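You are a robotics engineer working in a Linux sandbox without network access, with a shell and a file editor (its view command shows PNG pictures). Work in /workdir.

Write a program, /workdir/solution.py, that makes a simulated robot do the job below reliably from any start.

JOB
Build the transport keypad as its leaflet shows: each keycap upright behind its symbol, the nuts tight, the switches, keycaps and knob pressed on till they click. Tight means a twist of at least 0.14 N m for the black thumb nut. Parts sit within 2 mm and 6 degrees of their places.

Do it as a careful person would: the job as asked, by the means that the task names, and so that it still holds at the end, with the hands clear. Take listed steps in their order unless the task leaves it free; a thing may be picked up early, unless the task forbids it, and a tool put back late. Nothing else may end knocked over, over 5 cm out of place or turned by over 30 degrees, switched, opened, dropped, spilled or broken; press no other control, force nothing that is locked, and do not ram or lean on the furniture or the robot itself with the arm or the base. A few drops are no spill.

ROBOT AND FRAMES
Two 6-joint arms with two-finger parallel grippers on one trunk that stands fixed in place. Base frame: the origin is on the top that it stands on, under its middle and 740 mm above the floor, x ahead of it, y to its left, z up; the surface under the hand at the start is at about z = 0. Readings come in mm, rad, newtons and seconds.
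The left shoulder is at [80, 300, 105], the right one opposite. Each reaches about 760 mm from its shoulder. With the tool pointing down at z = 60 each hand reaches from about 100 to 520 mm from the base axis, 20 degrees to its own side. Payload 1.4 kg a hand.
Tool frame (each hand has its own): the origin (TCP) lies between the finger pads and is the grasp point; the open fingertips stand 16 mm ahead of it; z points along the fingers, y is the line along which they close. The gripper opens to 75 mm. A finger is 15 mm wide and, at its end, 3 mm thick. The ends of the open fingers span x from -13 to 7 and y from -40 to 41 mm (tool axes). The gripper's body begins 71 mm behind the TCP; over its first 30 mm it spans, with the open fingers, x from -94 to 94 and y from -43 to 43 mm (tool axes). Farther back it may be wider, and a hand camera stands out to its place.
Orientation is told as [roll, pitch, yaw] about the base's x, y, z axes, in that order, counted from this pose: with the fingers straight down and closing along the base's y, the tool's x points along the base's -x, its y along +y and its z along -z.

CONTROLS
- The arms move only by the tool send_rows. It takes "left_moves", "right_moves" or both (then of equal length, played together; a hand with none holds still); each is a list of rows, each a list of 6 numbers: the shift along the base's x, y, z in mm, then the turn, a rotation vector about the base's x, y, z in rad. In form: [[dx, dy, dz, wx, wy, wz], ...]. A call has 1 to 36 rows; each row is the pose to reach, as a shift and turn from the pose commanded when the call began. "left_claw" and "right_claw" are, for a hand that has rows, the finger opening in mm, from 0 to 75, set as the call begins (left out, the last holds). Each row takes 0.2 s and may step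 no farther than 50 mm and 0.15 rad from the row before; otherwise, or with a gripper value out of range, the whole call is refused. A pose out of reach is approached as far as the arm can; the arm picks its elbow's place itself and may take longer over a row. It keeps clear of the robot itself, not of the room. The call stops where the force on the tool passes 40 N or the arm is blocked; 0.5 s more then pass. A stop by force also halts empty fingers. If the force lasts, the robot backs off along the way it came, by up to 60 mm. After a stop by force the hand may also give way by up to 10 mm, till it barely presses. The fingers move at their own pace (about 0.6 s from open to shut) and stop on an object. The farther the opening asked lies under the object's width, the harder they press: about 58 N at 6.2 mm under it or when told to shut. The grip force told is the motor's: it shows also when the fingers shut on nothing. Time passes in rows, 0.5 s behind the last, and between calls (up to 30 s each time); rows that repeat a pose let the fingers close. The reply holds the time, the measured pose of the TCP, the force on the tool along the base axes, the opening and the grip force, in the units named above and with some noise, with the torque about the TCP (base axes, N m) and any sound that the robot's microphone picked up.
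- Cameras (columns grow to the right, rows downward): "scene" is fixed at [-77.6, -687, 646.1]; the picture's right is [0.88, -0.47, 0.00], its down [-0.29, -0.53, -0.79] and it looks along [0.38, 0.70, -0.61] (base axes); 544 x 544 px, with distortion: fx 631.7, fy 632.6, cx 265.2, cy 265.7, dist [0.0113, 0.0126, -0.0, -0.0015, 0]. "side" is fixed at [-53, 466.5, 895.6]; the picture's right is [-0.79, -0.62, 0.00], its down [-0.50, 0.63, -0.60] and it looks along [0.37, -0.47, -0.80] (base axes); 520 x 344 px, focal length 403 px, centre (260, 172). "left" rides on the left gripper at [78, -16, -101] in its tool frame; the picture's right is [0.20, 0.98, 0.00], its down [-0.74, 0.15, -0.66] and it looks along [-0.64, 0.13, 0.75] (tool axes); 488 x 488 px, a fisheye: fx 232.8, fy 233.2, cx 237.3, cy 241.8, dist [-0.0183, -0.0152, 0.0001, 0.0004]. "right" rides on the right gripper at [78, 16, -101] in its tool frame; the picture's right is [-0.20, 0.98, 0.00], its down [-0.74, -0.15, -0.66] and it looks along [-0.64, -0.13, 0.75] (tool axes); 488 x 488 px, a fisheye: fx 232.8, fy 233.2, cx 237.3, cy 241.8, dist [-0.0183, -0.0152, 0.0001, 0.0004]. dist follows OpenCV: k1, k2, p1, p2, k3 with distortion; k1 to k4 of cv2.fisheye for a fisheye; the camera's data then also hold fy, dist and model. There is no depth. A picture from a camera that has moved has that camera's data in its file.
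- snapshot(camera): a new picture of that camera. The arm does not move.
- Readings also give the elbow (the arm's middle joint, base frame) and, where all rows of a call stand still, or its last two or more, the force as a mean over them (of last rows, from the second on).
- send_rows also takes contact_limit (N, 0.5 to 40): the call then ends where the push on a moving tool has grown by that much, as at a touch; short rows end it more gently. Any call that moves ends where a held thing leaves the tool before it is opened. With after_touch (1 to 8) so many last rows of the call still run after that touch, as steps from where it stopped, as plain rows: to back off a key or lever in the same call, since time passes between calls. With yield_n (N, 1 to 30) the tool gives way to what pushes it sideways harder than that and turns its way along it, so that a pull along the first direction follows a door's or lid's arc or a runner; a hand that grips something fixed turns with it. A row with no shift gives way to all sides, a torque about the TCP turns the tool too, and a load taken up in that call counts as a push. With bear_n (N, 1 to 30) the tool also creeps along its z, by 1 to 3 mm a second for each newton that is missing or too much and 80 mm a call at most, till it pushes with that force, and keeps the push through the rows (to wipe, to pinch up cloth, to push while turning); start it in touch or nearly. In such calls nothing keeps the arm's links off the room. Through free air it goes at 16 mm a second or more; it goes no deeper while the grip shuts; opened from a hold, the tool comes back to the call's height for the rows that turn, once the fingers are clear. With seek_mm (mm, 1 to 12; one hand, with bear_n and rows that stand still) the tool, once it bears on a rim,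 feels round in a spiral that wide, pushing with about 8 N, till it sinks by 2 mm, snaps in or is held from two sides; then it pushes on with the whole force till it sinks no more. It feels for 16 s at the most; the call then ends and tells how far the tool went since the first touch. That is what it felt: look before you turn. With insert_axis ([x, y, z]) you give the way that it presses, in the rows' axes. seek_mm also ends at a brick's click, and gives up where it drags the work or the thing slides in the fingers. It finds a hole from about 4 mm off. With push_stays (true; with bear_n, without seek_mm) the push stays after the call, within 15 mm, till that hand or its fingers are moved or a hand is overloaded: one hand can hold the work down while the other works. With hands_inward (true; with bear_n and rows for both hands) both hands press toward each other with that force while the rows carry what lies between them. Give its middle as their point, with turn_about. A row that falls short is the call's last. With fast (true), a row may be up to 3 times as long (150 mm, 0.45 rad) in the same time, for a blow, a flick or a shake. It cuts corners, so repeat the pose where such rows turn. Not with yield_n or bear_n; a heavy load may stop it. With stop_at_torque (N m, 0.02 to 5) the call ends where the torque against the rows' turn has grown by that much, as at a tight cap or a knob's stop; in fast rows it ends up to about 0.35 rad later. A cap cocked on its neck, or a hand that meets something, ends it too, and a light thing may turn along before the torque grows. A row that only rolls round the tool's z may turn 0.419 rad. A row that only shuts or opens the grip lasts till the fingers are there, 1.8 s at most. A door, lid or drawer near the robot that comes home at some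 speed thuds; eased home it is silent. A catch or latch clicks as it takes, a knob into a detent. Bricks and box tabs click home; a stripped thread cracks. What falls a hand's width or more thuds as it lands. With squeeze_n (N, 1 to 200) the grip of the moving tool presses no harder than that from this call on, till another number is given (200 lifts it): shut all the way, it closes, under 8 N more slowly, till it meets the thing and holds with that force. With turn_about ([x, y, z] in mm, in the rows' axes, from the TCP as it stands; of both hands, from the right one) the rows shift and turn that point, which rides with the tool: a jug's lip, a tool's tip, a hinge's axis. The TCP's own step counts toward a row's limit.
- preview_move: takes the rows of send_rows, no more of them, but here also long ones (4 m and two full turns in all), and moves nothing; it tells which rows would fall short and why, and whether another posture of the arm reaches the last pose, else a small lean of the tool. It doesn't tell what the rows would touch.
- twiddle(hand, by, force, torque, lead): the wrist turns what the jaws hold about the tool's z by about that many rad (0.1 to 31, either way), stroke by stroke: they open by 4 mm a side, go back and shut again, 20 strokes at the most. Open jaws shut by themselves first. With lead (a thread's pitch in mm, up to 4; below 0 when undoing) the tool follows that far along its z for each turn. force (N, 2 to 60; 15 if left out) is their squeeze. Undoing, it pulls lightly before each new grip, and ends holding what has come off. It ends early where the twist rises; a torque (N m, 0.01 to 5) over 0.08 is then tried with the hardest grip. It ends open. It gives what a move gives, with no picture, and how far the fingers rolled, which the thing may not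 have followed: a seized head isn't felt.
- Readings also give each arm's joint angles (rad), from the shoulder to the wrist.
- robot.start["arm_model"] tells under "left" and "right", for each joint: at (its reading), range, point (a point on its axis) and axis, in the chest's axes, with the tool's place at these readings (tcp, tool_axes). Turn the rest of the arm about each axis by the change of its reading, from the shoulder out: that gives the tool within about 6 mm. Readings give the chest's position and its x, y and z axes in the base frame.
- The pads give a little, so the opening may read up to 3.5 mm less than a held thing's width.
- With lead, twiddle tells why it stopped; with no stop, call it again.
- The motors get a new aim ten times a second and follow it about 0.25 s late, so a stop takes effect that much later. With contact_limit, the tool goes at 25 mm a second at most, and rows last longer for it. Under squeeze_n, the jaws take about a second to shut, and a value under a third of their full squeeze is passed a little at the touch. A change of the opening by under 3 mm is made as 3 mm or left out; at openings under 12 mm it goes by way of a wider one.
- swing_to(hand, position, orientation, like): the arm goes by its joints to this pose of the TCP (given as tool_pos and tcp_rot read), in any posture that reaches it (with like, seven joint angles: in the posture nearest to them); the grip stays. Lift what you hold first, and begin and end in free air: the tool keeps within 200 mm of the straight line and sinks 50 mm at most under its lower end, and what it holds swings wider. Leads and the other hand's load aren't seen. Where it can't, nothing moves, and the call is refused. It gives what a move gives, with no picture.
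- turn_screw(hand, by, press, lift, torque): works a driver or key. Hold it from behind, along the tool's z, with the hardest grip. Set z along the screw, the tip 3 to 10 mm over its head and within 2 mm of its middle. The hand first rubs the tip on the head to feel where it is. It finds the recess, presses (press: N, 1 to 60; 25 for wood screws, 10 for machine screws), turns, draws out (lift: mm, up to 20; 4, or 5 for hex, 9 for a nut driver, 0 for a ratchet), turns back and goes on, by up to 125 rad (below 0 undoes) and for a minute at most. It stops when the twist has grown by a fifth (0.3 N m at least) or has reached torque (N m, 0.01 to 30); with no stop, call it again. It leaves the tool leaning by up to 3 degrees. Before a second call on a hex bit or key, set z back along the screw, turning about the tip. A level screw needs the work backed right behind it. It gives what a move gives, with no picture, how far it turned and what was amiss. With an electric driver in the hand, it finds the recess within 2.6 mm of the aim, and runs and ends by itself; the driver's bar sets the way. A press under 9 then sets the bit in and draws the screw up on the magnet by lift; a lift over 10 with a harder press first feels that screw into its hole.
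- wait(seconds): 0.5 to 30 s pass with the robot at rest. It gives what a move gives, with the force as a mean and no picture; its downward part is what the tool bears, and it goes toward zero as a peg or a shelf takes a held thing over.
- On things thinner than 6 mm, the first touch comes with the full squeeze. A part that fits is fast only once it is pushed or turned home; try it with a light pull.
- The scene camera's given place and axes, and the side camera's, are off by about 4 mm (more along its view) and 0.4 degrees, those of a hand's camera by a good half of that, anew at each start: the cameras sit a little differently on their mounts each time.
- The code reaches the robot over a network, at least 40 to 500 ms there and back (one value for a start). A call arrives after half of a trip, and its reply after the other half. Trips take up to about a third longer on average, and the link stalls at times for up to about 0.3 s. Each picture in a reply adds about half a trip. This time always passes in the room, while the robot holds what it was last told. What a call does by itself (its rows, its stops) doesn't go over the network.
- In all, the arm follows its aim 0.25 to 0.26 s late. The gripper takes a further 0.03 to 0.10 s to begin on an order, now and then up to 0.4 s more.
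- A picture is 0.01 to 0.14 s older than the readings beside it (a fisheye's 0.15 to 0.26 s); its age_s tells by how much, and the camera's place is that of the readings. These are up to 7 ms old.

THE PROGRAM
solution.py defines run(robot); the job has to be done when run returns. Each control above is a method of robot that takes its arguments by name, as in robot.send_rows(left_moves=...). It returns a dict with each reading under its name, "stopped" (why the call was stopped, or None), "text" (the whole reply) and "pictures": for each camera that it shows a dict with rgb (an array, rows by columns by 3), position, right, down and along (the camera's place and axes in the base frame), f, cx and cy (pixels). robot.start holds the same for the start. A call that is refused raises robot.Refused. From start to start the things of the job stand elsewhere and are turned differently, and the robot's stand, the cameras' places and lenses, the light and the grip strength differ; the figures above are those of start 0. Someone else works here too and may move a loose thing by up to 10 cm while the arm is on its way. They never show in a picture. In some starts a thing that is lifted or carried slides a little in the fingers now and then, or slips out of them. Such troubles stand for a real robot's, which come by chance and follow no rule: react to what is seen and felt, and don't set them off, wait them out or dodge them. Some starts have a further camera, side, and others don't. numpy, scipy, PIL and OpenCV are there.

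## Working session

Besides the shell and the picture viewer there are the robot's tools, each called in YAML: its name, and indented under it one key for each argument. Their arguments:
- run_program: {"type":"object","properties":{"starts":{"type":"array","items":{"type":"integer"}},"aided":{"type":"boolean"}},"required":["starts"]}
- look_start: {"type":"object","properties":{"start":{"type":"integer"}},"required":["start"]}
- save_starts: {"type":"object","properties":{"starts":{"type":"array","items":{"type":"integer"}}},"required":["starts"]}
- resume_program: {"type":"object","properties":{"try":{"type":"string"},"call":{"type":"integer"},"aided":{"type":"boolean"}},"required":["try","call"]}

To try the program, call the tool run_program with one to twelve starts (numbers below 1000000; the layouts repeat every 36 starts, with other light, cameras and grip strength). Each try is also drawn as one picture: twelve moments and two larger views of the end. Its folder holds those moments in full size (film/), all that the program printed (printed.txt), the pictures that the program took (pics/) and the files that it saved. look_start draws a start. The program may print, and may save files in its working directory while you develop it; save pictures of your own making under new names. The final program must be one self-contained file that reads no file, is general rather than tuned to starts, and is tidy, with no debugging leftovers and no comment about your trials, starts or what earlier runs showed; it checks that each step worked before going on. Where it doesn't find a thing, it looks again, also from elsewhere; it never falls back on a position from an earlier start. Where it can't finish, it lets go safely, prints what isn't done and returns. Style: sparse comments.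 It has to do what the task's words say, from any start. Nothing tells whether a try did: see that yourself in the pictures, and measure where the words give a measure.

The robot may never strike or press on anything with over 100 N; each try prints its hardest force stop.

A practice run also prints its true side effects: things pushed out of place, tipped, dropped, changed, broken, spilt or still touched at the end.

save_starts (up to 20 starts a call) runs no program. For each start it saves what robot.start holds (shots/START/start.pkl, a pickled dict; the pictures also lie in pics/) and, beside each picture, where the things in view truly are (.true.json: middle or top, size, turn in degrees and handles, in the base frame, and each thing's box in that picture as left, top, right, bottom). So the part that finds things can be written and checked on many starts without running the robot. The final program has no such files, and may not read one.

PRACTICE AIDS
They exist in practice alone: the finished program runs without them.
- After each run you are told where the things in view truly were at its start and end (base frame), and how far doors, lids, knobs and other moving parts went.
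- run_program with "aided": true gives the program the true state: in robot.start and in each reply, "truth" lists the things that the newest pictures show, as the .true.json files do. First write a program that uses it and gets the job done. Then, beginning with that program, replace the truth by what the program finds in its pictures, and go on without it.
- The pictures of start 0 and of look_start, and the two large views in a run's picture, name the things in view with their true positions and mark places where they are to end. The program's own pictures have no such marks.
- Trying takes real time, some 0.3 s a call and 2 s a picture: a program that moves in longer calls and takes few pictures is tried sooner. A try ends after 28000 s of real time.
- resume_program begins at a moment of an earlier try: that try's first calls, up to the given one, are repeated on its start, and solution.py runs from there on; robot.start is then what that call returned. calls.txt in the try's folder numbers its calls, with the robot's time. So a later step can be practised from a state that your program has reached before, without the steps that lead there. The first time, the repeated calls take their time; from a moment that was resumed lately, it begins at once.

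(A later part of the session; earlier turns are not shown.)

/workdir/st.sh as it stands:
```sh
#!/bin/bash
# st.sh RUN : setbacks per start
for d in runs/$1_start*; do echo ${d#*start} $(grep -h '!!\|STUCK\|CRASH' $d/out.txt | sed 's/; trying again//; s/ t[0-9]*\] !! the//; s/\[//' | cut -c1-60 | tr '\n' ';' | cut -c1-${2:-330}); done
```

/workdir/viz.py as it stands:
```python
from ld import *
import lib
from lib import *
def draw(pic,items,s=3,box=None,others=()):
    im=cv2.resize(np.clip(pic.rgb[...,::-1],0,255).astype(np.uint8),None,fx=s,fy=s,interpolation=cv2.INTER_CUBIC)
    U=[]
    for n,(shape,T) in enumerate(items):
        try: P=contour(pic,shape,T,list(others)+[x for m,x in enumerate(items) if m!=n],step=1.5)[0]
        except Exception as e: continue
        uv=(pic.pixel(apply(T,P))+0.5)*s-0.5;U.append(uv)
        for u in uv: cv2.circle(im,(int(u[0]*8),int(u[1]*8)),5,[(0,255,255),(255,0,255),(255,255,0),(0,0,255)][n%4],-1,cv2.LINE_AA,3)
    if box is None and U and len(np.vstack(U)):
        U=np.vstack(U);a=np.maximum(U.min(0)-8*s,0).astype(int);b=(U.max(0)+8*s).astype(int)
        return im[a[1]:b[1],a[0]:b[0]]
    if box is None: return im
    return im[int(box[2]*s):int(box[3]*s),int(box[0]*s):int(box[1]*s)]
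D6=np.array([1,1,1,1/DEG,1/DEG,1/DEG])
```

run_program:
  starts: [363,366,367,372,375,376,377,378,381,384,387,393]

```text
start 363: the program ran to its end; ended at 1478 s after 1142 calls; force stops 0; side effects: none; picture: runs/025_start363/film.png
truly, at the start (base frame, mm): keypad base middle [318.0, 105.0, 20.0], turned -170.0 degrees; circuit board middle [450.0, 441.0, 26.0], turned -133.0 degrees; switch plate middle [385.0, 346.0, 19.0], turned -90.0 degrees; black thumb nut middle [407.0, -132.0, 15.0], turned -178.0 degrees; black thumb nut middle [421.0, -192.0, 15.0], turned 178.0 degrees; key switch middle [316.0, 411.0, 16.0], turned -28.0 degrees; key switch middle [296.0, 358.0, 16.0], turned -60.0 degrees; key switch middle [297.0, 318.0, 16.0], turned -91.0 degrees; key switch middle [296.0, 262.0, 16.0], turned -91.0 degrees; key switch middle [238.0, 403.0, 16.0], turned -91.0 degrees; key switch middle [250.0, 365.0, 16.0], turned 34.0 degrees; key switch middle [245.0, 311.0, 16.0], turned 145.0 degrees; grey keycap middle [257.0, -160.0, 13.0], turned -92.0 degrees; blue keycap middle [315.0, -202.0, 13.0], turned -140.0 degrees; green keycap middle [244.0, -286.0, 13.0], turned 142.0 degrees; white keycap middle [322.0, -303.0, 13.0], turned -92.0 degrees
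truly, at the end (base frame, mm): keypad base middle [232.0, 30.0, 20.0], turned 151.0 degrees; circuit board middle [232.0, 30.0, 30.0], turned 151.0 degrees; switch plate middle [232.0, 31.0, 27.0], turned 151.0 degrees; black thumb nut middle [132.0, 87.0, 35.0], turned 43.0 degrees; black thumb nut middle [332.0, -26.0, 35.0], turned 117.0 degrees; key switch middle [308.0, -12.0, 31.0], turned -30.0 degrees; key switch middle [268.0, 11.0, 31.0], turned -30.0 degrees; key switch middle [248.0, 22.0, 31.0], turned 151.0 degrees; key switch middle [288.0, -1.0, 31.0], turned -30.0 degrees; key switch middle [188.0, 56.0, 31.0], turned 151.0 degrees; key switch middle [228.0, 33.0, 31.0], turned 60.0 degrees; key switch middle [208.0, 44.0, 31.0], turned 61.0 degrees; grey keycap middle [308.0, -12.0, 40.0], turned 152.0 degrees; blue keycap middle [288.0, -1.0, 40.0], turned 151.0 degrees; green keycap middle [268.0, 11.0, 40.0], turned 151.0 degrees; white keycap middle [248.0, 22.0, 40.0], turned 150.0 degrees
BUILT

start 366: the program ran to its end; ended at 1594 s after 885 calls; force stops 0; side effects: none; picture: runs/025_start366/film.png
truly, at the start (base frame, mm): keypad base middle [241.0, -171.0, 20.0], turned -46.0 degrees; circuit board middle [451.0, 203.0, 25.0], turned 179.0 degrees; switch plate middle [328.0, 117.0, 19.0], turned -90.0 degrees; black thumb nut middle [365.0, -377.0, 15.0], turned -117.0 degrees; black thumb nut middle [367.0, -429.0, 15.0], turned 176.0 degrees; key switch middle [241.0, 201.0, 16.0], turned -90.0 degrees; key switch middle [181.0, 173.0, 16.0], turned -90.0 degrees; key switch middle [181.0, 117.0, 16.0], turned -90.0 degrees; key switch middle [164.0, 49.0, 16.0], turned 88.0 degrees; grey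 keycap middle [192.0, -409.0, 13.0], turned 101.0 degrees; blue keycap middle [272.0, -425.0, 13.0], turned -94.0 degrees; green keycap middle [197.0, -504.0, 13.0], turned -94.0 degrees; white keycap middle [265.0, -536.0, 13.0], turned -94.0 degrees; red keycap middle [276.0, -369.0, 13.0], turned -94.0 degrees; yellow keycap middle [201.0, -448.0, 13.0], turned -94.0 degrees; purple keycap middle [269.0, -481.0, 13.0], turned -94.0 degrees
truly, at the end (base frame, mm): keypad base middle [234.0, -97.0, 20.0], turned 10.0 degrees; circuit board middle [234.0, -96.0, 30.0], turned 10.0 degrees; switch plate middle [235.0, -96.0, 27.0], turned 10.0 degrees; black thumb nut middle [348.0, -76.0, 35.0], turned 13.0 degrees; black thumb nut middle [121.0, -117.0, 35.0], turned -88.0 degrees; key switch middle [149.0, -112.0, 31.0], turned 10.0 degrees; key switch middle [285.0, -87.0, 31.0], turned -170.0 degrees; key switch middle [194.0, -104.0, 31.0], turned 10.0 degrees; key switch middle [172.0, -108.0, 31.0], turned -80.0 degrees; key switch middle [262.0, -91.0, 31.0], turned 100.0 degrees; key switch middle [240.0, -95.0, 31.0], turned 100.0 degrees; key switch middle [217.0, -99.0, 31.0], turned 11.0 degrees; grey keycap middle [149.0, -112.0, 40.0], turned 10.0 degrees; blue keycap middle [172.0, -108.0, 40.0], turned 11.0 degrees; green keycap middle [194.0, -104.0, 40.0], turned 10.0 degrees; white keycap middle [217.0, -99.0, 40.0], turned -79.0 degrees
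BUILT

start 367: the program ran to its end; ended at 1154 s after 815 calls; force stops 0; side effects: none; picture: runs/025_start367/film.png
truly, at the start (base frame, mm): keypad base middle [359.0, 35.0, 20.0], turned -8.0 degrees; circuit board middle [338.0, 379.0, 26.0], turned -88.0 degrees; switch plate middle [377.0, 372.0, 19.0], turned -87.0 degrees; black thumb nut middle [404.0, -161.0, 15.0], turned 146.0 degrees; black thumb nut middle [410.0, -207.0, 15.0], turned 176.0 degrees; key switch middle [284.0, 451.0, 16.0], turned -87.0 degrees; key switch middle [288.0, 395.0, 16.0], turned -87.0 degrees; key switch middle [291.0, 339.0, 16.0], turned -87.0 degrees; key switch middle [294.0, 284.0, 16.0], turned -87.0 degrees; key switch middle [226.0, 420.0, 16.0], turned -87.0 degrees; key switch middle [229.0, 364.0, 16.0], turned -87.0 degrees; key switch middle [250.0, 324.0, 16.0], turned 62.0 degrees; grey keycap middle [247.0, -170.0, 13.0], turned -94.0 degrees; blue keycap middle [315.0, -203.0, 13.0], turned -94.0 degrees; green keycap middle [240.0, -282.0, 13.0], turned -94.0 degrees; white keycap middle [308.0, -314.0, 13.0], turned -94.0 degrees
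truly, at the end (base frame, mm): keypad base middle [194.0, -17.0, 20.0], turned -129.0 degrees; circuit board middle [194.0, -17.0, 30.0], turned -129.0 degrees; switch plate middle [195.0, -17.0, 27.0], turned -129.0 degrees; black thumb nut middle [122.0, -106.0, 35.0], turned 66.0 degrees; black thumb nut middle [266.0, 73.0, 35.0], turned 51.0 degrees; key switch middle [249.0, 51.0, 31.0], turned 141.0 degrees; key switch middle [235.0, 33.0, 31.0], turned 51.0 degrees; key switch middle [163.0, -57.0, 31.0], turned 51.0 degrees; key switch middle [220.0, 15.0, 31.0], turned -129.0 degrees; key switch middle [192.0, -21.0, 31.0], turned 51.0 degrees; key switch middle [206.0, -3.0, 31.0], turned 51.0 degrees; key switch middle [177.0, -39.0, 31.0], turned -129.0 degrees; grey keycap middle [249.0, 51.0, 41.0], turned -128.0 degrees; blue keycap middle [235.0, 33.0, 41.0], turned -129.0 degrees; green keycap middle [220.0, 15.0, 41.0], turned -128.0 degrees; white keycap middle [206.0, -3.0, 41.0], turned 51.0 degrees
BUILT

start 372: the program ran to its end; ended at 1323 s after 1003 calls; force stops 0; side effects: none; picture: runs/025_start372/film.png
truly, at the start (base frame, mm): keypad base middle [290.0, 132.0, 20.0], turned -154.0 degrees; circuit board middle [466.0, 629.0, 23.0], turned 50.0 degrees; switch plate middle [378.0, 516.0, 19.0], turned -94.0 degrees; black thumb nut middle [421.0, -33.0, 15.0], turned -180.0 degrees; black thumb nut middle [421.0, -93.0, 15.0], turned 180.0 degrees; key switch middle [296.0, 606.0, 16.0], turned -94.0 degrees; key switch middle [305.0, 531.0, 16.0], turned -51.0 degrees; key switch middle [289.0, 494.0, 16.0], turned -94.0 degrees; key switch middle [285.0, 438.0, 16.0], turned -94.0 degrees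; key switch middle [234.0, 582.0, 16.0], turned -94.0 degrees; key switch middle [246.0, 540.0, 16.0], turned 63.0 degrees; key switch middle [227.0, 470.0, 16.0], turned -94.0 degrees; grey keycap middle [256.0, -67.0, 13.0], turned -90.0 degrees; blue keycap middle [326.0, -95.0, 13.0], turned -90.0 degrees; green keycap middle [256.0, -179.0, 13.0], turned -90.0 degrees; white keycap middle [326.0, -207.0, 13.0], turned -90.0 degrees
truly, at the end (base frame, mm): keypad base middle [243.0, 62.0, 20.0], turned 8.0 degrees; circuit board middle [243.0, 62.0, 30.0], turned 8.0 degrees; switch plate middle [244.0, 63.0, 27.0], turned 8.0 degrees; black thumb nut middle [357.0, 78.0, 35.0], turned 133.0 degrees; black thumb nut middle [130.0, 46.0, 35.0], turned 138.0 degrees; key switch middle [158.0, 51.0, 31.0], turned 98.0 degrees; key switch middle [181.0, 54.0, 31.0], turned 8.0 degrees; key switch middle [204.0, 57.0, 31.0], turned -172.0 degrees; key switch middle [272.0, 66.0, 31.0], turned -172.0 degrees; key switch middle [226.0, 60.0, 31.0], turned -82.0 degrees; key switch middle [249.0, 63.0, 31.0], turned 98.0 degrees; key switch middle [295.0, 70.0, 31.0], turned -82.0 degrees; grey keycap middle [158.0, 51.0, 41.0], turned 7.0 degrees; blue keycap middle [181.0, 54.0, 41.0], turned 8.0 degrees; green keycap middle [204.0, 57.0, 41.0], turned 8.0 degrees; white keycap middle [226.0, 60.0, 41.0], turned -172.0 degrees
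BUILT

start 375: the program ran to its end; ended at 1641 s after 1113 calls; force stops 0; side effects: none; picture: runs/025_start375/film.png
truly, at the start (base frame, mm): keypad base middle [304.0, 130.0, 20.0], turned -157.0 degrees; circuit board middle [401.0, 593.0, 29.0], turned 86.0 degrees; switch plate middle [371.0, 501.0, 19.0], turned -94.0 degrees; black thumb nut middle [421.0, -33.0, 15.0], turned 180.0 degrees; black thumb nut middle [421.0, -93.0, 15.0], turned 180.0 degrees; key switch middle [289.0, 591.0, 16.0], turned -94.0 degrees; key switch middle [297.0, 551.0, 16.0], turned -133.0 degrees; key switch middle [299.0, 468.0, 16.0], turned -59.0 degrees; key switch middle [285.0, 434.0, 16.0], turned 65.0 degrees; key switch middle [227.0, 566.0, 16.0], turned -94.0 degrees; key switch middle [223.0, 511.0, 16.0], turned -94.0 degrees; key switch middle [218.0, 436.0, 16.0], turned 125.0 degrees; grey keycap middle [256.0, -67.0, 13.0], turned -90.0 degrees; blue keycap middle [326.0, -95.0, 13.0], turned -90.0 degrees; green keycap middle [256.0, -179.0, 13.0], turned -90.0 degrees; white keycap middle [326.0, -207.0, 13.0], turned -90.0 degrees
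truly, at the end (base frame, mm): keypad base middle [235.0, 109.0, 20.0], turned -141.0 degrees; circuit board middle [235.0, 109.0, 30.0], turned -141.0 degrees; switch plate middle [234.0, 108.0, 27.0], turned -141.0 degrees; black thumb nut middle [324.0, 181.0, 35.0], turned -9.0 degrees; black thumb nut middle [145.0, 37.0, 35.0], turned 117.0 degrees; key switch middle [302.0, 163.0, 31.0], turned -51.0 degrees; key switch middle [284.0, 148.0, 31.0], turned -52.0 degrees; key switch middle [266.0, 134.0, 31.0], turned 39.0 degrees; key switch middle [230.0, 105.0, 31.0], turned -51.0 degrees; key switch middle [248.0, 120.0, 31.0], turned -51.0 degrees; key switch middle [212.0, 91.0, 31.0], turned 129.0 degrees; key switch middle [194.0, 76.0, 31.0], turned -141.0 degrees; grey keycap middle [302.0, 163.0, 41.0], turned -142.0 degrees; blue keycap middle [284.0, 148.0, 41.0], turned -141.0 degrees; green keycap middle [266.0, 134.0, 41.0], turned -141.0 degrees; white keycap middle [248.0, 120.0, 41.0], turned -51.0 degrees
BUILT

start 376: the program ran to its end; ended at 1413 s after 909 calls; force stops 0; side effects: none; picture: runs/025_start376/film.png
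truly, at the start (base frame, mm): keypad base middle [306.0, 25.0, 20.0], turned -14.0 degrees; circuit board middle [459.0, 333.0, 28.0], turned 14.0 degrees; switch plate middle [374.0, 284.0, 19.0], turned -88.0 degrees; black thumb nut middle [414.0, -227.0, 15.0], turned 176.0 degrees; black thumb nut middle [405.0, -266.0, 15.0], turned 60.0 degrees; key switch middle [283.0, 366.0, 16.0], turned -88.0 degrees; key switch middle [285.0, 310.0, 16.0], turned -88.0 degrees; key switch middle [287.0, 254.0, 16.0], turned -88.0 degrees; key switch middle [293.0, 214.0, 16.0], turned 119.0 degrees; key switch middle [210.0, 344.0, 16.0], turned 90.0 degrees; key switch middle [226.0, 280.0, 16.0], turned -88.0 degrees; key switch middle [227.0, 224.0, 16.0], turned -88.0 degrees; grey keycap middle [247.0, -248.0, 13.0], turned -94.0 degrees; blue keycap middle [315.0, -281.0, 13.0], turned -94.0 degrees; green keycap middle [239.0, -360.0, 13.0], turned -94.0 degrees; white keycap middle [306.0, -393.0, 13.0], turned -94.0 degrees
truly, at the end (base frame, mm): keypad base middle [177.0, -36.0, 20.0], turned -141.0 degrees; circuit board middle [177.0, -35.0, 30.0], turned -141.0 degrees; switch plate middle [177.0, -35.0, 27.0], turned -141.0 degrees; black thumb nut middle [87.0, -108.0, 35.0], turned 91.0 degrees; black thumb nut middle [267.0, 36.0, 35.0], turned -80.0 degrees; key switch middle [209.0, -9.0, 31.0], turned -142.0 degrees; key switch middle [172.0, -34.0, 36.0], turned -131.0 degrees; key switch middle [191.0, -23.0, 31.0], turned 128.0 degrees; key switch middle [210.0, 344.0, 16.0], turned 90.0 degrees; key switch middle [226.0, 280.0, 16.0], turned -88.0 degrees; key switch middle [227.0, 224.0, 16.0], turned -88.0 degrees; grey keycap middle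 [247.0, -248.0, 13.0], turned -94.0 degrees; blue keycap middle [315.0, -281.0, 13.0], turned -94.0 degrees; green keycap middle [239.0, -360.0, 13.0], turned -94.0 degrees; white keycap middle [306.0, -393.0, 13.0], turned -94.0 degrees; red keycap middle [319.0, -226.0, 13.0], turned -94.0 degrees
STUCK the switch is not to be found

start 377: the program ran to its end; ended at 480 s after 178 calls; force stops 0; side effects: none; picture: runs/025_start377/film.png
truly, at the start (base frame, mm): keypad base middle [330.0, 35.0, 20.0], turned -15.0 degrees; circuit board middle [455.0, 389.0, 28.0], turned 8.0 degrees; switch plate middle [377.0, 313.0, 19.0], turned -87.0 degrees; black thumb nut middle [397.0, -128.0, 15.0], turned -175.0 degrees; black thumb nut middle [402.0, -187.0, 15.0], turned -175.0 degrees; key switch middle [291.0, 384.0, 16.0], turned 150.0 degrees; key switch middle [288.0, 337.0, 16.0], turned -87.0 degrees; key switch middle [290.0, 281.0, 16.0], turned -87.0 degrees; key switch middle [293.0, 225.0, 16.0], turned -87.0 degrees; key switch middle [219.0, 378.0, 16.0], turned 153.0 degrees; key switch middle [229.0, 306.0, 16.0], turned -87.0 degrees; key switch middle [232.0, 250.0, 16.0], turned -87.0 degrees; grey keycap middle [235.0, -175.0, 13.0], turned -85.0 degrees; blue keycap middle [299.0, -201.0, 13.0], turned -88.0 degrees; green keycap middle [244.0, -287.0, 13.0], turned -85.0 degrees; white keycap middle [307.0, -292.0, 13.0], turned -53.0 degrees
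truly, at the end (base frame, mm): keypad base middle [252.0, 29.0, 20.0], turned -31.0 degrees; circuit board middle [252.0, 29.0, 30.0], turned -31.0 degrees; switch plate middle [348.0, 197.0, 15.0], turned -61.0 degrees; black thumb nut middle [397.0, -128.0, 15.0], turned -175.0 degrees; black thumb nut middle [402.0, -187.0, 15.0], turned -175.0 degrees; key switch middle [288.0, 337.0, 16.0], turned -87.0 degrees; key switch middle [290.0, 281.0, 16.0], turned -87.0 degrees; key switch middle [293.0, 225.0, 16.0], turned -87.0 degrees; key switch middle [229.0, 306.0, 16.0], turned -87.0 degrees; key switch middle [232.0, 250.0, 16.0], turned -87.0 degrees; grey keycap middle [235.0, -175.0, 13.0], turned -85.0 degrees; blue keycap middle [299.0, -201.0, 13.0], turned -88.0 degrees; green keycap middle [244.0, -287.0, 13.0], turned -85.0 degrees; white keycap middle [307.0, -292.0, 13.0], turned -53.0 degrees; red keycap middle [303.0, -141.0, 13.0], turned -85.0 degrees; yellow keycap middle [251.0, -247.0, 13.0], turned 20.0 degrees
STUCK the plate could not be fitted

start 378: the program ran to its end; ended at 1292 s after 829 calls; force stops 0; side effects: none; picture: runs/025_start378/film.png
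truly, at the start (base frame, mm): keypad base middle [266.0, 55.0, 20.0], turned -12.0 degrees; circuit board middle [416.0, 381.0, 29.0], turned 115.0 degrees; switch plate middle [381.0, 363.0, 19.0], turned -93.0 degrees; black thumb nut middle [412.0, -138.0, 15.0], turned -179.0 degrees; black thumb nut middle [413.0, -198.0, 15.0], turned -179.0 degrees; key switch middle [296.0, 451.0, 16.0], turned -93.0 degrees; key switch middle [294.0, 395.0, 16.0], turned -93.0 degrees; key switch middle [290.0, 320.0, 16.0], turned 140.0 degrees; key switch middle [289.0, 283.0, 16.0], turned -93.0 degrees; key switch middle [235.0, 425.0, 16.0], turned -93.0 degrees; key switch middle [233.0, 370.0, 16.0], turned -93.0 degrees; key switch middle [230.0, 314.0, 16.0], turned -93.0 degrees; grey keycap middle [238.0, -183.0, 13.0], turned -9.0 degrees; blue keycap middle [315.0, -182.0, 13.0], turned 77.0 degrees; green keycap middle [249.0, -286.0, 13.0], turned -89.0 degrees; white keycap middle [320.0, -313.0, 13.0], turned -89.0 degrees
truly, at the end (base frame, mm): keypad base middle [260.0, 26.0, 20.0], turned -31.0 degrees; circuit board middle [260.0, 27.0, 30.0], turned -31.0 degrees; switch plate middle [261.0, 27.0, 27.0], turned -31.0 degrees; black thumb nut middle [162.0, 85.0, 35.0], turned 43.0 degrees; black thumb nut middle [359.0, -33.0, 35.0], turned 13.0 degrees; key switch middle [186.0, 72.0, 31.0], turned -121.0 degrees; key switch middle [206.0, 60.0, 31.0], turned 149.0 degrees; key switch middle [225.0, 48.0, 31.0], turned 149.0 degrees; key switch middle [245.0, 36.0, 31.0], turned -31.0 degrees; key switch middle [265.0, 24.0, 31.0], turned 149.0 degrees; key switch middle [285.0, 13.0, 31.0], turned 149.0 degrees; key switch middle [304.0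, 1.0, 31.0], turned 149.0 degrees; grey keycap middle [186.0, 72.0, 40.0], turned -31.0 degrees; blue keycap middle [206.0, 60.0, 40.0], turned -31.0 degrees; green keycap middle [225.0, 48.0, 40.0], turned -30.0 degrees; white keycap middle [245.0, 36.0, 40.0], turned -31.0 degrees
BUILT

start 381: the program ran to its end; ended at 1331 s after 855 calls; force stops 0; side effects: none; picture: runs/025_start381/film.png
truly, at the start (base frame, mm): keypad base middle [285.0, -177.0, 20.0], turned -166.0 degrees; circuit board middle [423.0, 174.0, 26.0], turned -135.0 degrees; switch plate middle [325.0, 134.0, 19.0], turned -87.0 degrees; black thumb nut middle [340.0, -363.0, 15.0], turned -19.0 degrees; black thumb nut middle [361.0, -432.0, 15.0], turned -178.0 degrees; key switch middle [234.0, 214.0, 16.0], turned -87.0 degrees; key switch middle [236.0, 158.0, 16.0], turned -87.0 degrees; key switch middle [239.0, 102.0, 16.0], turned -87.0 degrees; key switch middle [234.0, 30.0, 16.0], turned 95.0 degrees; key switch middle [175.0, 184.0, 16.0], turned -87.0 degrees; key switch middle [177.0, 128.0, 16.0], turned -87.0 degrees; key switch middle [180.0, 72.0, 16.0], turned -87.0 degrees; grey keycap middle [195.0, -411.0, 13.0], turned -88.0 degrees; blue keycap middle [266.0, -437.0, 13.0], turned -88.0 degrees; green keycap middle [199.0, -523.0, 13.0], turned -88.0 degrees; white keycap middle [279.0, -532.0, 13.0], turned -81.0 degrees
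truly, at the end (base frame, mm): keypad base middle [202.0, -97.0, 20.0], turned 19.0 degrees; circuit board middle [202.0, -97.0, 30.0], turned 19.0 degrees; switch plate middle [203.0, -98.0, 27.0], turned 19.0 degrees; black thumb nut middle [311.0, -60.0, 35.0], turned 9.0 degrees; black thumb nut middle [94.0, -135.0, 35.0], turned -89.0 degrees; key switch middle [251.0, -81.0, 31.0], turned 19.0 degrees; key switch middle [142.0, -118.0, 31.0], turned 19.0 degrees; key switch middle [121.0, -126.0, 31.0], turned -71.0 degrees; key switch middle [164.0, -111.0, 31.0], turned 109.0 degrees; key switch middle [208.0, -96.0, 31.0], turned -71.0 degrees; key switch middle [229.0, -88.0, 31.0], turned -71.0 degrees; key switch middle [186.0, -103.0, 31.0], turned 19.0 degrees; grey keycap middle [121.0, -126.0, 41.0], turned 19.0 degrees; blue keycap middle [142.0, -118.0, 41.0], turned 19.0 degrees; green keycap middle [164.0, -111.0, 41.0], turned 19.0 degrees; white keycap middle [186.0, -103.0, 41.0], turned -71.0 degrees
BUILT

start 384: the program ran to its end; ended at 333 s after 196 calls; force stops 0; side effects: none; picture: runs/025_start384/film.png
truly, at the start (base frame, mm): keypad base middle [287.0, 50.0, 20.0], turned -22.0 degrees; circuit board middle [511.0, 434.0, 24.0], turned -45.0 degrees; switch plate middle [380.0, 389.0, 19.0], turned -90.0 degrees; black thumb nut middle [423.0, -123.0, 15.0], turned 180.0 degrees; black thumb nut middle [423.0, -183.0, 15.0], turned 180.0 degrees; key switch middle [293.0, 473.0, 16.0], turned -90.0 degrees; key switch middle [289.0, 405.0, 16.0], turned -175.0 degrees; key switch middle [292.0, 361.0, 16.0], turned -90.0 degrees; key switch middle [292.0, 305.0, 16.0], turned -90.0 degrees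; key switch middle [233.0, 446.0, 16.0], turned -90.0 degrees; key switch middle [232.0, 390.0, 16.0], turned -90.0 degrees; key switch middle [236.0, 324.0, 16.0], turned 23.0 degrees; grey keycap middle [258.0, -157.0, 13.0], turned -90.0 degrees; blue keycap middle [328.0, -185.0, 13.0], turned -90.0 degrees; green keycap middle [274.0, -273.0, 13.0], turned -117.0 degrees; white keycap middle [328.0, -297.0, 13.0], turned -90.0 degrees
truly, at the end (base frame, mm): keypad base middle [244.0, 29.0, 20.0], turned -20.0 degrees; circuit board middle [244.0, 28.0, 30.0], turned -20.0 degrees; switch plate middle [244.0, 28.0, 27.0], turned -20.0 degrees; black thumb nut middle [370.0, -30.0, 11.0], turned 70.0 degrees; black thumb nut middle [423.0, -183.0, 15.0], turned 180.0 degrees; key switch middle [293.0, 473.0, 16.0], turned -90.0 degrees; key switch middle [289.0, 405.0, 16.0], turned -175.0 degrees; key switch middle [292.0, 361.0, 16.0], turned -90.0 degrees; key switch middle [292.0, 305.0, 16.0], turned -90.0 degrees; key switch middle [233.0, 446.0, 16.0], turned -90.0 degrees; key switch middle [232.0, 390.0, 16.0], turned -90.0 degrees; key switch middle [236.0, 324.0, 16.0], turned 23.0 degrees; grey keycap middle [258.0, -157.0, 13.0], turned -90.0 degrees; blue keycap middle [328.0, -185.0, 13.0], turned -90.0 degrees; green keycap middle [274.0, -273.0, 13.0], turned -117.0 degrees; white keycap middle [328.0, -297.0, 13.0], turned -90.0 degrees
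STUCK the nut is not to be found

start 387: the program ran to its end; ended at 1250 s after 783 calls; force stops 0; side effects: none; picture: runs/025_start387/film.png
truly, at the start (base frame, mm): keypad base middle [324.0, -175.0, 20.0], turned 176.0 degrees; circuit board middle [415.0, 216.0, 29.0], turned 113.0 degrees; switch plate middle [380.0, 162.0, 19.0], turned -88.0 degrees; black thumb nut middle [395.0, -304.0, 15.0], turned -173.0 degrees; black thumb nut middle [402.0, -363.0, 15.0], turned -173.0 degrees; key switch middle [278.0, 243.0, 16.0], turned 178.0 degrees; key switch middle [291.0, 172.0, 16.0], turned 128.0 degrees; key switch middle [293.0, 131.0, 16.0], turned -88.0 degrees; key switch middle [296.0, 75.0, 16.0], turned -88.0 degrees; key switch middle [230.0, 212.0, 16.0], turned -88.0 degrees; key switch middle [232.0, 156.0, 16.0], turned -88.0 degrees; key switch middle [234.0, 100.0, 16.0], turned -88.0 degrees; grey keycap middle [235.0, -356.0, 13.0], turned -83.0 degrees; blue keycap middle [299.0, -373.0, 13.0], turned -53.0 degrees; green keycap middle [263.0, -462.0, 13.0], turned -25.0 degrees; white keycap middle [320.0, -487.0, 13.0], turned -83.0 degrees
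truly, at the end (base frame, mm): keypad base middle [225.0, -78.0, 20.0], turned 21.0 degrees; circuit board middle [224.0, -78.0, 30.0], turned 22.0 degrees; switch plate middle [225.0, -78.0, 27.0], turned 22.0 degrees; black thumb nut middle [332.0, -36.0, 35.0], turned 43.0 degrees; black thumb nut middle [118.0, -120.0, 35.0], turned -60.0 degrees; key switch middle [273.0, -59.0, 31.0], turned 112.0 degrees; key switch middle [144.0, -110.0, 31.0], turned 112.0 degrees; key switch middle [166.0, -102.0, 31.0], turned 21.0 degrees; key switch middle [187.0, -93.0, 31.0], turned -68.0 degrees; key switch middle [251.0, -68.0, 31.0], turned -159.0 degrees; key switch middle [209.0, -85.0, 31.0], turned 21.0 degrees; key switch middle [230.0, -76.0, 31.0], turned 22.0 degrees; grey keycap middle [235.0, -356.0, 13.0], turned -83.0 degrees; blue keycap middle [299.0, -373.0, 13.0], turned -53.0 degrees; green keycap middle [187.0, -93.0, 41.0], turned 22.0 degrees; white keycap middle [209.0, -85.0, 41.0], turned -69.0 degrees
STUCK the yellow is not to be found

start 393: the program ran to its end; ended at 710 s after 403 calls; force stops 0; side effects: none; picture: runs/025_start393/film.png
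truly, at the start (base frame, mm): keypad base middle [258.0, -149.0, 20.0], turned 174.0 degrees; circuit board middle [503.0, 213.0, 25.0], turned -48.0 degrees; switch plate middle [379.0, 167.0, 19.0], turned -90.0 degrees; black thumb nut middle [402.0, -302.0, 15.0], turned 7.0 degrees; black thumb nut middle [415.0, -365.0, 15.0], turned 178.0 degrees; key switch middle [304.0, 241.0, 16.0], turned -136.0 degrees; key switch middle [291.0, 195.0, 16.0], turned -90.0 degrees; key switch middle [291.0, 139.0, 16.0], turned -90.0 degrees; key switch middle [291.0, 83.0, 16.0], turned -90.0 degrees; key switch middle [230.0, 203.0, 16.0], turned 56.0 degrees; key switch middle [245.0, 163.0, 16.0], turned 73.0 degrees; key switch middle [231.0, 111.0, 16.0], turned -90.0 degrees; grey keycap middle [232.0, -315.0, 13.0], turned -60.0 degrees; blue keycap middle [323.0, -354.0, 13.0], turned -6.0 degrees; green keycap middle [247.0, -445.0, 13.0], turned -92.0 degrees; white keycap middle [316.0, -476.0, 13.0], turned -92.0 degrees
truly, at the end (base frame, mm): keypad base middle [263.0, -62.0, 20.0], turned 20.0 degrees; circuit board middle [263.0, -62.0, 30.0], turned 21.0 degrees; switch plate middle [262.0, -63.0, 27.0], turned 20.0 degrees; black thumb nut middle [396.0, -14.0, 11.0], turned 109.0 degrees; black thumb nut middle [180.0, -92.0, 31.0], turned -2.0 degrees; key switch middle [304.0, 241.0, 16.0], turned -136.0 degrees; key switch middle [291.0, 195.0, 16.0], turned -90.0 degrees; key switch middle [291.0, 139.0, 16.0], turned -90.0 degrees; key switch middle [291.0, 83.0, 16.0], turned -90.0 degrees; key switch middle [230.0, 203.0, 16.0], turned 56.0 degrees; key switch middle [245.0, 163.0, 16.0], turned 73.0 degrees; key switch middle [231.0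, 111.0, 16.0], turned -90.0 degrees; grey keycap middle [232.0, -315.0, 13.0], turned -60.0 degrees; blue keycap middle [323.0, -354.0, 13.0], turned -6.0 degrees; green keycap middle [247.0, -445.0, 13.0], turned -92.0 degrees; white keycap middle [316.0, -476.0, 13.0], turned -92.0 degrees
STUCK the nut is not to be found
```

```bash
cd /workdir; ./st.sh 025 600; cat show.py ins.py | head -80
```

```text
363 233 nut does not go on;344 nut does not go on;
366 525 switch is not where it was;
367
372 408 nut lies otherwise than thought;
375 711 switch is not held right;
376 43 base is not where it was;58 t133] !! something is in the way of the fingers;766 switch is not where it was;783 switch slipped out;804 switch is not where it was;819 switch is not where it was;834 switch is not where it was;849 switch is not where it was;864 switch is not where it was;908 t1407] STUCK the switch is not to be found;
377 99 plate slipped out;110 plate is not where it was;121 plate is not where it was;132 plate is not where it was;143 plate is not where it was;154 plate is not where it was;165 plate is not where it was;176 plate is not where it was;177 t477] STUCK the plate could not be fitted;
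378 457 switch is not held right;
381
384 153 nut is not on its seat;195 t328] STUCK the nut is not to be found;
387 71 board is not held right;741 yellow slipped out;782 t1245] STUCK the yellow is not to be found;
393 42 base lies otherwise than thought;45 base lies otherwise than thought;81 base is not where it was;361 nut is not on its seat;402 t703] STUCK the nut is not to be found;
# show.py RUN[:START] n1 n2 ... : overlays of the fits in the views taken at those calls
from viz import *
import sys,glob
def shape_of(kind):
    if kind in CAPS: return cap_shape(*CAPS[kind])
    return tray_shape((-70,70) if kind=='rack' else ()) if kind in('rack','tray') else getattr(lib,kind+'_shape')()
def run_dir(run):
    a=str(run).split(':')
    return sorted(glob.glob(f'/workdir/runs/{int(a[0]):03d}_'+('start'+a[1] if a[1:] else '*')))[0]
def load_views(run,only=None):
    V=pickle.load(open(run_dir(run)+'/views.pkl','rb'))
    for v in V:
        p=Picture.__new__(Picture);p.__dict__.update(v['pic']);v['pic']=p
        if only is None or v['n'] in only:
            if 'png' not in v: v['png']=np.fromfile(run_dir(run)+'/pngs.bin',np.uint8,v['at'][1],offset=v['at'][0])
            p.rgb=cv2.imdecode(v['png'],1).astype(np.float32)
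    return V
if __name__=='__main__':
    a=sys.argv[1:];s=2;box=(0,488,0,400);cols=2;plain=False
    while a[0][0]=='-':
        o=a.pop(0)
        if o=='-z': s=4;box=(160,320,130,290);cols=3
        if o=='-s': s=1.3;cols=3
        if o=='-p': plain=True
    V={v['n']:v for v in load_views(a[0],[int(n) for n in a[1:]])};ims=[]
    for n in a[1:]:
        v=V[int(n)];kinds=[d[0] for d in v['drawn']]
        ims.append(draw(v['pic'],[] if plain else [(shape_of(d[0]),d[1]) for d in v['drawn']],s,box,[(fingers(v['width'],1.2),inv(v['lens']))]+[(shape_of(k),T) for k,T in v['all'] if k not in kinds]))
    mont(ims,'/workdir/v/a.png',min(cols,len(ims)),labels=a[1:])
import re,glob,sys,numpy as np,collections
np.set_printoptions(precision=2,suppress=True,linewidth=200)
R=collections.defaultdict(list)
for f in [f for r in sys.argv[1:] for f in glob.glob(f'runs/{r}_*/out.txt')]:
    for m in re.finditer(r'# in (\w+) (\d+) \[(.*?)\]',open(f).read()):
        k=m[1] if m[1] in('board','plate','nut','switch','knob') else 'cap'
        R[k].append([int(m[2]),*map(float,m[3].split())])
for k,r in R.items():
    r=np.array(r);print(k.ljust(7),np.bincount(r[:,0].astype(int)),r[:,1:].mean(0),r[:,1:].std(0))
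```

```bash
cd /workdir; f(){ awk -v a=$2 -v b=$3 '{n=substr($1,2)+0} n>=a && n<=b' runs/025_start$1/out.txt | cut -c1-190; }; f 384 132 160; echo; f 393 345 365
```

```text
[132 t212]   fit base 0.55 137 s28 [ 5.23 -4.24  0.42 -0.37  0.12 -0.05] sd [3.32 1.63 0.91] 0.15s
[132 t212]   fit base 0.55 137 s7 [ 5.31 -4.21  0.55 -0.07  0.15 -0.05] sd [3.87 2.58 0.91] 0.14s
[132 t212]   fit nut 0.89 27 s1 [ 0.01 -0.02  0.98 -0.31  0.45  0.04] sd [0.21 0.47 0.49] 0.03s
[132 t212] # route 3.00 3.00 54 (0, 500)
[133 t214] r 5  [357.4 -13.8  66.1] y-19.8 t0.5 F [-0.1  0.2  0.2] Tz 0.01 w 21.10 18.70
[134 t214]   fit base 0.69 139 s1 [ 0.18 -0.32  0.48 -0.01  0.1   0.01] sd [0.67 0.54 0.4 ] 0.04s
[134 t214]   fit nut 0.88 26 s0 [-0.05 -0.27  0.56 -0.41  0.15  0.03] sd [0.17 0.37 0.49] 0.02s
[134 t214] # route 3.01 3.01 54 (0, 500)
[135 t216] r 5  [359.8 -15.3  69.2] y-19.8 t0.3 F [0.2 0.9 0.8] Tz -0.01 w 21.10 19.00
[136 t216]   fit base 0.68 132 s0 [-0.06 -0.17  0.19 -0.01  0.06  0.07] sd [0.5  0.64 0.32] 0.05s
[136 t216]   fit nut 0.92 28 s0 [-0.03 -0.34  0.53 -0.08  0.3   0.02] sd [0.15 0.39 0.52] 0.03s
[137 t217] r 1  [359.  -16.4  57.8] y-20.1 t0.2 F [3.8 2.6 0.9] Tz 0.03 w 21.10 19.00
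[138 t218] r 1  [360.5 -17.2  60.1] y-20.2 t0.2 F [ 0.1 -0.9 -1.1] Tz 0.00 w 21.10 19.40
[139 t219] r 1  [361.8 -16.2  62.8] y-20.2 t0.3 F [-1.6 -0.5 -0.8] Tz -0.03 w 21.10 19.20
[140 t220] r 1  [361.4 -17.4  62.6] y-20.1 t0.2 F [-3.9 -3.8 -0.5] Tz -0.03 w 21.10 18.80
[141 t220] r 1  [360.5 -18.   60.8] y-20.2 t0.3 F [2.9 0.2 0.5] Tz 0.02 w 21.10 19.30
[142 t221] r 1  [360.4 -18.   59.5] y-20.1 t0.2 F [ 3.9  2.3 -0.3] Tz -0.04 w 21.10 18.90
[143 t222] r 1  [360.9 -16.6  58.3] y-20.2 t0.1 F [0.6 0.1 0.1] Tz 0.03 w 21.10 19.10
[144 t223] r 1  [360.5 -16.8  56.6] y-19.9 t0.1 F [1.4 0.6 1.2] Tz -0.01 w 21.10 19.30
[145 t223] r 1  [360.9 -16.7  56. ] y-19.8 t0.2 F [-1.2  0.1  0.9] Tz 0.03 w 21.10 18.60
[146 t224] r 1  [360.7 -16.3  52.4] y-19.9 t0.1 F [1.4 0.7 1.3] Tz 0.01 w 21.10 19.30
[147 t225] r 1  [360.6 -16.9  46.2] y-19.9 t0.1 F [-0.6 -0.9  0.6] Tz -0.03 w 21.10 19.40
[148 t226] r 1  [360.5 -16.6  42.3] y-19.9 t0.2 F [2.3 1.1 4.3] Tz 0.03 w 21.10 18.60
[149 t227] r 1  [360.3 -16.5  41.8] y-19.9 t0.1 F [-4.1 -3.5  1.6] Tz 0.07 w 21.10 18.70
[149 t227] # lowered nut -4.71 [ 0.22 -0.13] [0. 0.] False
[149 t227] # in nut 0 [ 0.22  0.14  4.71 -0.01 -0.06 -0.13]
[150 t227] r 1  [359.9 -16.6  45.8] y-19.9 t0.1 F [-1.8 -1.7 -1. ] Tz -0.01 w 21.10 19.10
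[151 t229] r 4 {'claw': 35.1} [360.1 -15.8  45.5] y-19.9 t0.2 F [-0.   0.1  0.4] Tz -0.04 w 35.10 0.10
[152 t230] r 5  [360.7 -15.3  68.1] y-19.8 t0.2 F [-1.7 -1.4 -0.7] Tz 0.01 w 35.10 0.00
[153 t230]   fit base 0.67 132 s0 [-0.48 -0.13 -0.09 -0.03  0.11  0.03] sd [0.64 0.71 0.65] 0.04s
[153 t230]   fit nut 0.05 1 s0 [ 0.02 -0.04 -0.26  0.06  0.01 -0.  ] sd [0.33 0.31 1.55] 0.02s
[153 t230]   fit nut 0.08 2 s1 [ 0.04 -0.01 -1.88  0.27  0.02 -0.  ] sd [0.33 0.31 1.84] 0.02s
[153 t230]   fit nut 0.00 0 s5 [-0.3   0.39 -8.94 -0.02 -0.71  0.08] sd [0.33 0.31 4.29] 0.02s
[153 t230] # seated nut False [ 0.    0.   -4.71  0.    0.    0.  ]
[153 t230] !! the nut is not on its seat; trying again
[154 t232] r 3  [361.3 -14.4  85.2] y-19.9 t0.2 F [-2.1 -1.8 -2. ] Tz 0.03 w 35.10 0.00
[154 t232] == find nut cpu38
[154 t232] # route 9.00 9.00 30 (0, 500)
[155 t234] r 8 {'claw': 75.0} [372.1 -24.1  85.9] y8.2 t10.1 F [-0.2  0.4 -0.2] Tz 0.02 w 75.00 0.10
[156 t234]   fit board 0.27 16 s2 [-0.07 -1.11 -0.15 -0.08  0.01  0.27] sd [0.61 0.76 0.87] 0.04s
[156 t234]   fit board 0.27 16 s2 [-0.07 -1.12 -0.14 -0.08  0.01  0.27] sd [0.62 0.77 0.87] 0.03s
[156 t234]   fit board 0.27 16 s1 [-0.05 -1.18 -0.12 -0.06  0.    0.31] sd [0.81 0.93 0.91] 0.02s
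[156 t234]   fit plate 0.63 158 s2 [ 0.74 -0.37 -0.2   0.03 -0.11 -0.16] sd [0.59 0.76 0.87] 0.02s
[156 t234] # unlike blue [0.14 0.23 0.2  0.26]
[156 t234]   fit blue 0.85 45 s3 [-0.81  0.33 -1.06  0.15 -0.65 -0.13] sd [0.59 0.75 0.75] 0.01s
[156 t234] # unlike red [0.13]
[156 t234]   fit red 0.95 57 s1 [-0.34  1.1   1.85 -1.12 -0.45 -0.25] sd [0.29 0.4  0.37] 0.02s
[156 t234] # spot [258. -74.   0.] -0.30 None 0.13
[156 t234] # spot [364. -72.   0.] -0.25 None -14.88
[156 t234] # spot [400. -72.   0.] -0.21 None -13.56
[156 t234] # route 9.00 9.00 30 (0, 500)
[157 t238] r 8 {'claw': 75.0} [423.8 -17.2  90.2] y37.3 t22.5 F [0.2 0.2 0. ] Tz -0.01 w 75.00 0.10
[158 t238] # spot [ 488. -102.    8.] -0.10 (array([31., 31., 16.]), array([nan, nan, nan])) -1.75
[158 t238] # spot [470. -80.   8.] -0.28 None 1.53
[158 t238] # spot [346. -78.   8.] -0.39 None -0.52
[158 t238] # spot [400. -74.   0.] -0.29 None 26.17
[158 t238] # spot [330. -56.   0.] -0.17 (array([31., 31., 16.]), array([nan, nan, nan])) 6.31
[158 t238] # route 9.00 9.00 30 (0, 500)
[159 t244] r 13 {'claw': 75.0} [299.    7.   91.7] y100.7 t1.0 F [0.8 1.2 0.3] Tz 0.00 w 75.00 0.10
[160 t244]   fit board 0.32 35 s0 [ 0.02  0.   -0.    0.01 -0.04  0.16] sd [0.66 0.67 0.64] 0.04s
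[160 t244]   fit board 0.32 35 s0 [ 0.02 -0.   -0.    0.01 -0.04  0.16] sd [0.68 0.69 0.64] 0.03s
[160 t244]   fit board 0.32 35 s0 [ 0.04 -0.   -0.    0.   -0.04  0.17] sd [0.85 0.86 0.69] 0.03s
[160 t244]   fit plate 0.74 281 s3 [-0.81  0.1  -0.01 -0.18  0.14  0.22] sd [0.61 0.64 0.63] 0.03s
[160 t244] # spot [194. -83.   8.] -0.35 None 1.64
[160 t244] # spot [302. -75.   0.] -0.29 None 0.80
[160 t244] # spot [360. -73.   0.] -0.12 (array([18., 18., 10.]), array([130, 124, 122])) -102.07
[160 t244] # spot [414. -73.   0.] -0.25 None -174.23
[160 t244] # route 9.00 9.00 30 (0, 500)

[345 t563] r 1  [377.8 -12.1  64.7] y-23.9 t0.2 F [-0.1  0.3  0.7] Tz -0.02 w 21.10 16.50
[346 t564] r 1  [374.7 -13.1  60.8] y-24.1 t0.6 F [-1.1  0.6  0.1] Tz 0.00 w 21.10 15.70
[347 t566] r 1  [375.6 -12.3  66. ] y-24.0 t0.3 F [2.3 1.2 0.3] Tz 0.03 w 21.10 16.80
[348 t566] r 1  [376.5 -11.9  66.3] y-24.4 t0.1 F [5.3 3.9 0.3] Tz 0.03 w 21.10 16.90
[349 t568] r 1  [375.6 -12.3  63.9] y-24.2 t0.1 F [3.7 1.8 1.2] Tz -0.03 w 21.10 16.40
[350 t568] r 1  [375.2 -13.2  64.3] y-24.4 t0.2 F [-3.6 -2.9 -1.7] Tz -0.03 w 21.10 15.90
[351 t570] r 1  [377.2 -11.4  63.5] y-24.3 t0.4 F [-1.3 -1.2 -0.3] Tz -0.04 w 21.10 16.20
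[352 t571] r 1  [375.2 -13.1  58.6] y-24.3 t0.2 F [ 2.5  1.6 -0.1] Tz -0.04 w 21.10 16.10
[353 t572] r 1  [375.3 -13.2  56.7] y-24.3 t0.2 F [2.5 2.  0.2] Tz 0.00 w 21.10 15.50
[354 t573] r 1  [375.7 -12.9  56.4] y-24.3 t0.1 F [ 0.1 -0.4  0. ] Tz -0.01 w 21.10 16.20
[355 t574] r 1  [378.4 -11.   55.8] y-24.2 t0.7 F [3.2 3.7 1.8] Tz -0.03 w 21.10 16.40
[356 t575] r 1  [376.2 -12.   49.2] y-24.3 t0.4 F [-1.5 -0.7 -1.3] Tz -0.01 w 21.10 16.00
[357 t576] r 1  [376.7 -11.6  48.8] y-24.3 t0.8 F [0.4 0.4 5. ] Tz 0.00 w 21.10 16.60
[357 t576] # lowered nut -1.70 [-0.08 -1.14] [0. 0.] False
[357 t576] # in nut 0 [-0.08  1.14  1.7  -0.74 -0.16  0.03]
[358 t577] r 1  [375.8 -12.6  51.3] y-24.2 t0.7 F [4.6 3.6 0.6] Tz 0.00 w 21.10 16.30
[359 t578] r 4 {'claw': 35.1} [375.8 -12.8  51.3] y-24.0 t0.6 F [-1.6 -1.2 -0.4] Tz -0.06 w 35.00 0.10
[360 t580] r 5  [375.4 -12.7  76.3] y-24.0 t0.7 F [-0.6 -0.6 -0.7] Tz 0.02 w 35.00 0.10
[361 t580]   fit base 0.41 34 s24 [ 0.06  3.44 -0.29  0.13 -0.    0.07] sd [0.96 0.73 0.82] 0.05s
[361 t580]   fit base 0.69 150 s16 [ 0.24  0.21  3.33 -0.06 -0.31  0.13] sd [2.22 2.13 0.82] 0.09s
[361 t580]   fit nut 0.16 6 s0 [ 0.33  0.13 -0.83 -0.19  0.3   0.04] sd [0.54 0.55 1.61] 0.01s
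[361 t580]   fit nut 0.16 6 s1 [ 0.33 -0.07 -1.93 -0.25  0.4   0.05] sd [0.54 0.55 1.89] 0.02s
[361 t580]   fit nut 0.22 5 s1 [-0.23  0.09 -5.97 -0.19 -0.08 -0.01] sd [0.54 0.55 4.31] 0.01s
[361 t580] # seated nut False [-0.   0.  -1.7  0.   0.   0. ]
[361 t580] !! the nut is not on its seat; trying again
[362 t582] r 3  [375.6 -12.6  92.1] y-23.8 t0.9 F [4.1 3.6 0.2] Tz -0.06 w 35.00 0.00
[362 t582] == find nut cpu48
[362 t582] # route 9.00 9.00 30 (0, 500)
[363 t585] r 8 {'claw': 75.0} [390.4 -21.   89. ] y7.4 t11.0 F [ 0.1 -0.  -0.1] Tz -0.02 w 75.00 0.10
[364 t585]   fit board 0.38 22 s2 [ 0.17  1.16  0.18  0.11 -0.05 -0.01] sd [0.95 0.75 0.73] 0.03s
[364 t585]   fit board 0.38 22 s2 [ 0.17  1.16  0.17  0.1  -0.05 -0.  ] sd [0.96 0.76 0.73] 0.02s
[364 t585]   fit board 0.38 22 s1 [ 0.13  1.16  0.12  0.07 -0.03  0.01] sd [1.09 0.92 0.77] 0.02s
[364 t585]   fit plate 0.62 155 s9 [ 2.28  1.09  1.05  0.05 -0.18 -0.36] sd [0.98 0.75 0.75] 0.02s
[364 t585] # unlike switch [0.49]
[364 t585]   fit switch 0.01 0 s0 [ 0.12  0.17 -0.08 -0.02  0.03 -0.03] sd [1.16 0.81 0.69] 0.02s
[364 t585]   fit switch 0.16 13 s11 [-7.69 -1.1   2.25 -0.02 -0.34  0.44] sd [2.31 2.16 0.69] 0.03s
[364 t585]   fit switch 0.30 26 s3 [-13.28  -1.06   2.65   0.04  -0.15  -5.62] sd [8.08 8.04 0.69] 0.02s
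[364 t585] # spot [281.  83.   8.] 0.13 (array([16., 16., 15.]), array([32, 30, 28])) 1.12
[364 t585]   fit switch 0.94 64 s0 [ 0.12 -1.69  2.89  0.21  0.12 -0.1 ] sd [10.11 10.07  0.7 ] 0.02s
[364 t585] # spot [339.  93.   8.] -0.34 None 92.91
[364 t585] # spot [427.  33.   0.] -0.36 None -0.01
[364 t585] # spot [273.  31.   0.] -0.26 None 0.02
[364 t585] # spot [389.  31.   0.] -0.25 None -0.05
[364 t585] # route 9.00 9.00 30 (0, 500)
[365 t589] r 8 {'claw': 75.0} [439.1 -15.2  90.3] y36.8 t22.6 F [-0.7 -0.3 -0.7] Tz -0.03 w 75.00 0.10
```

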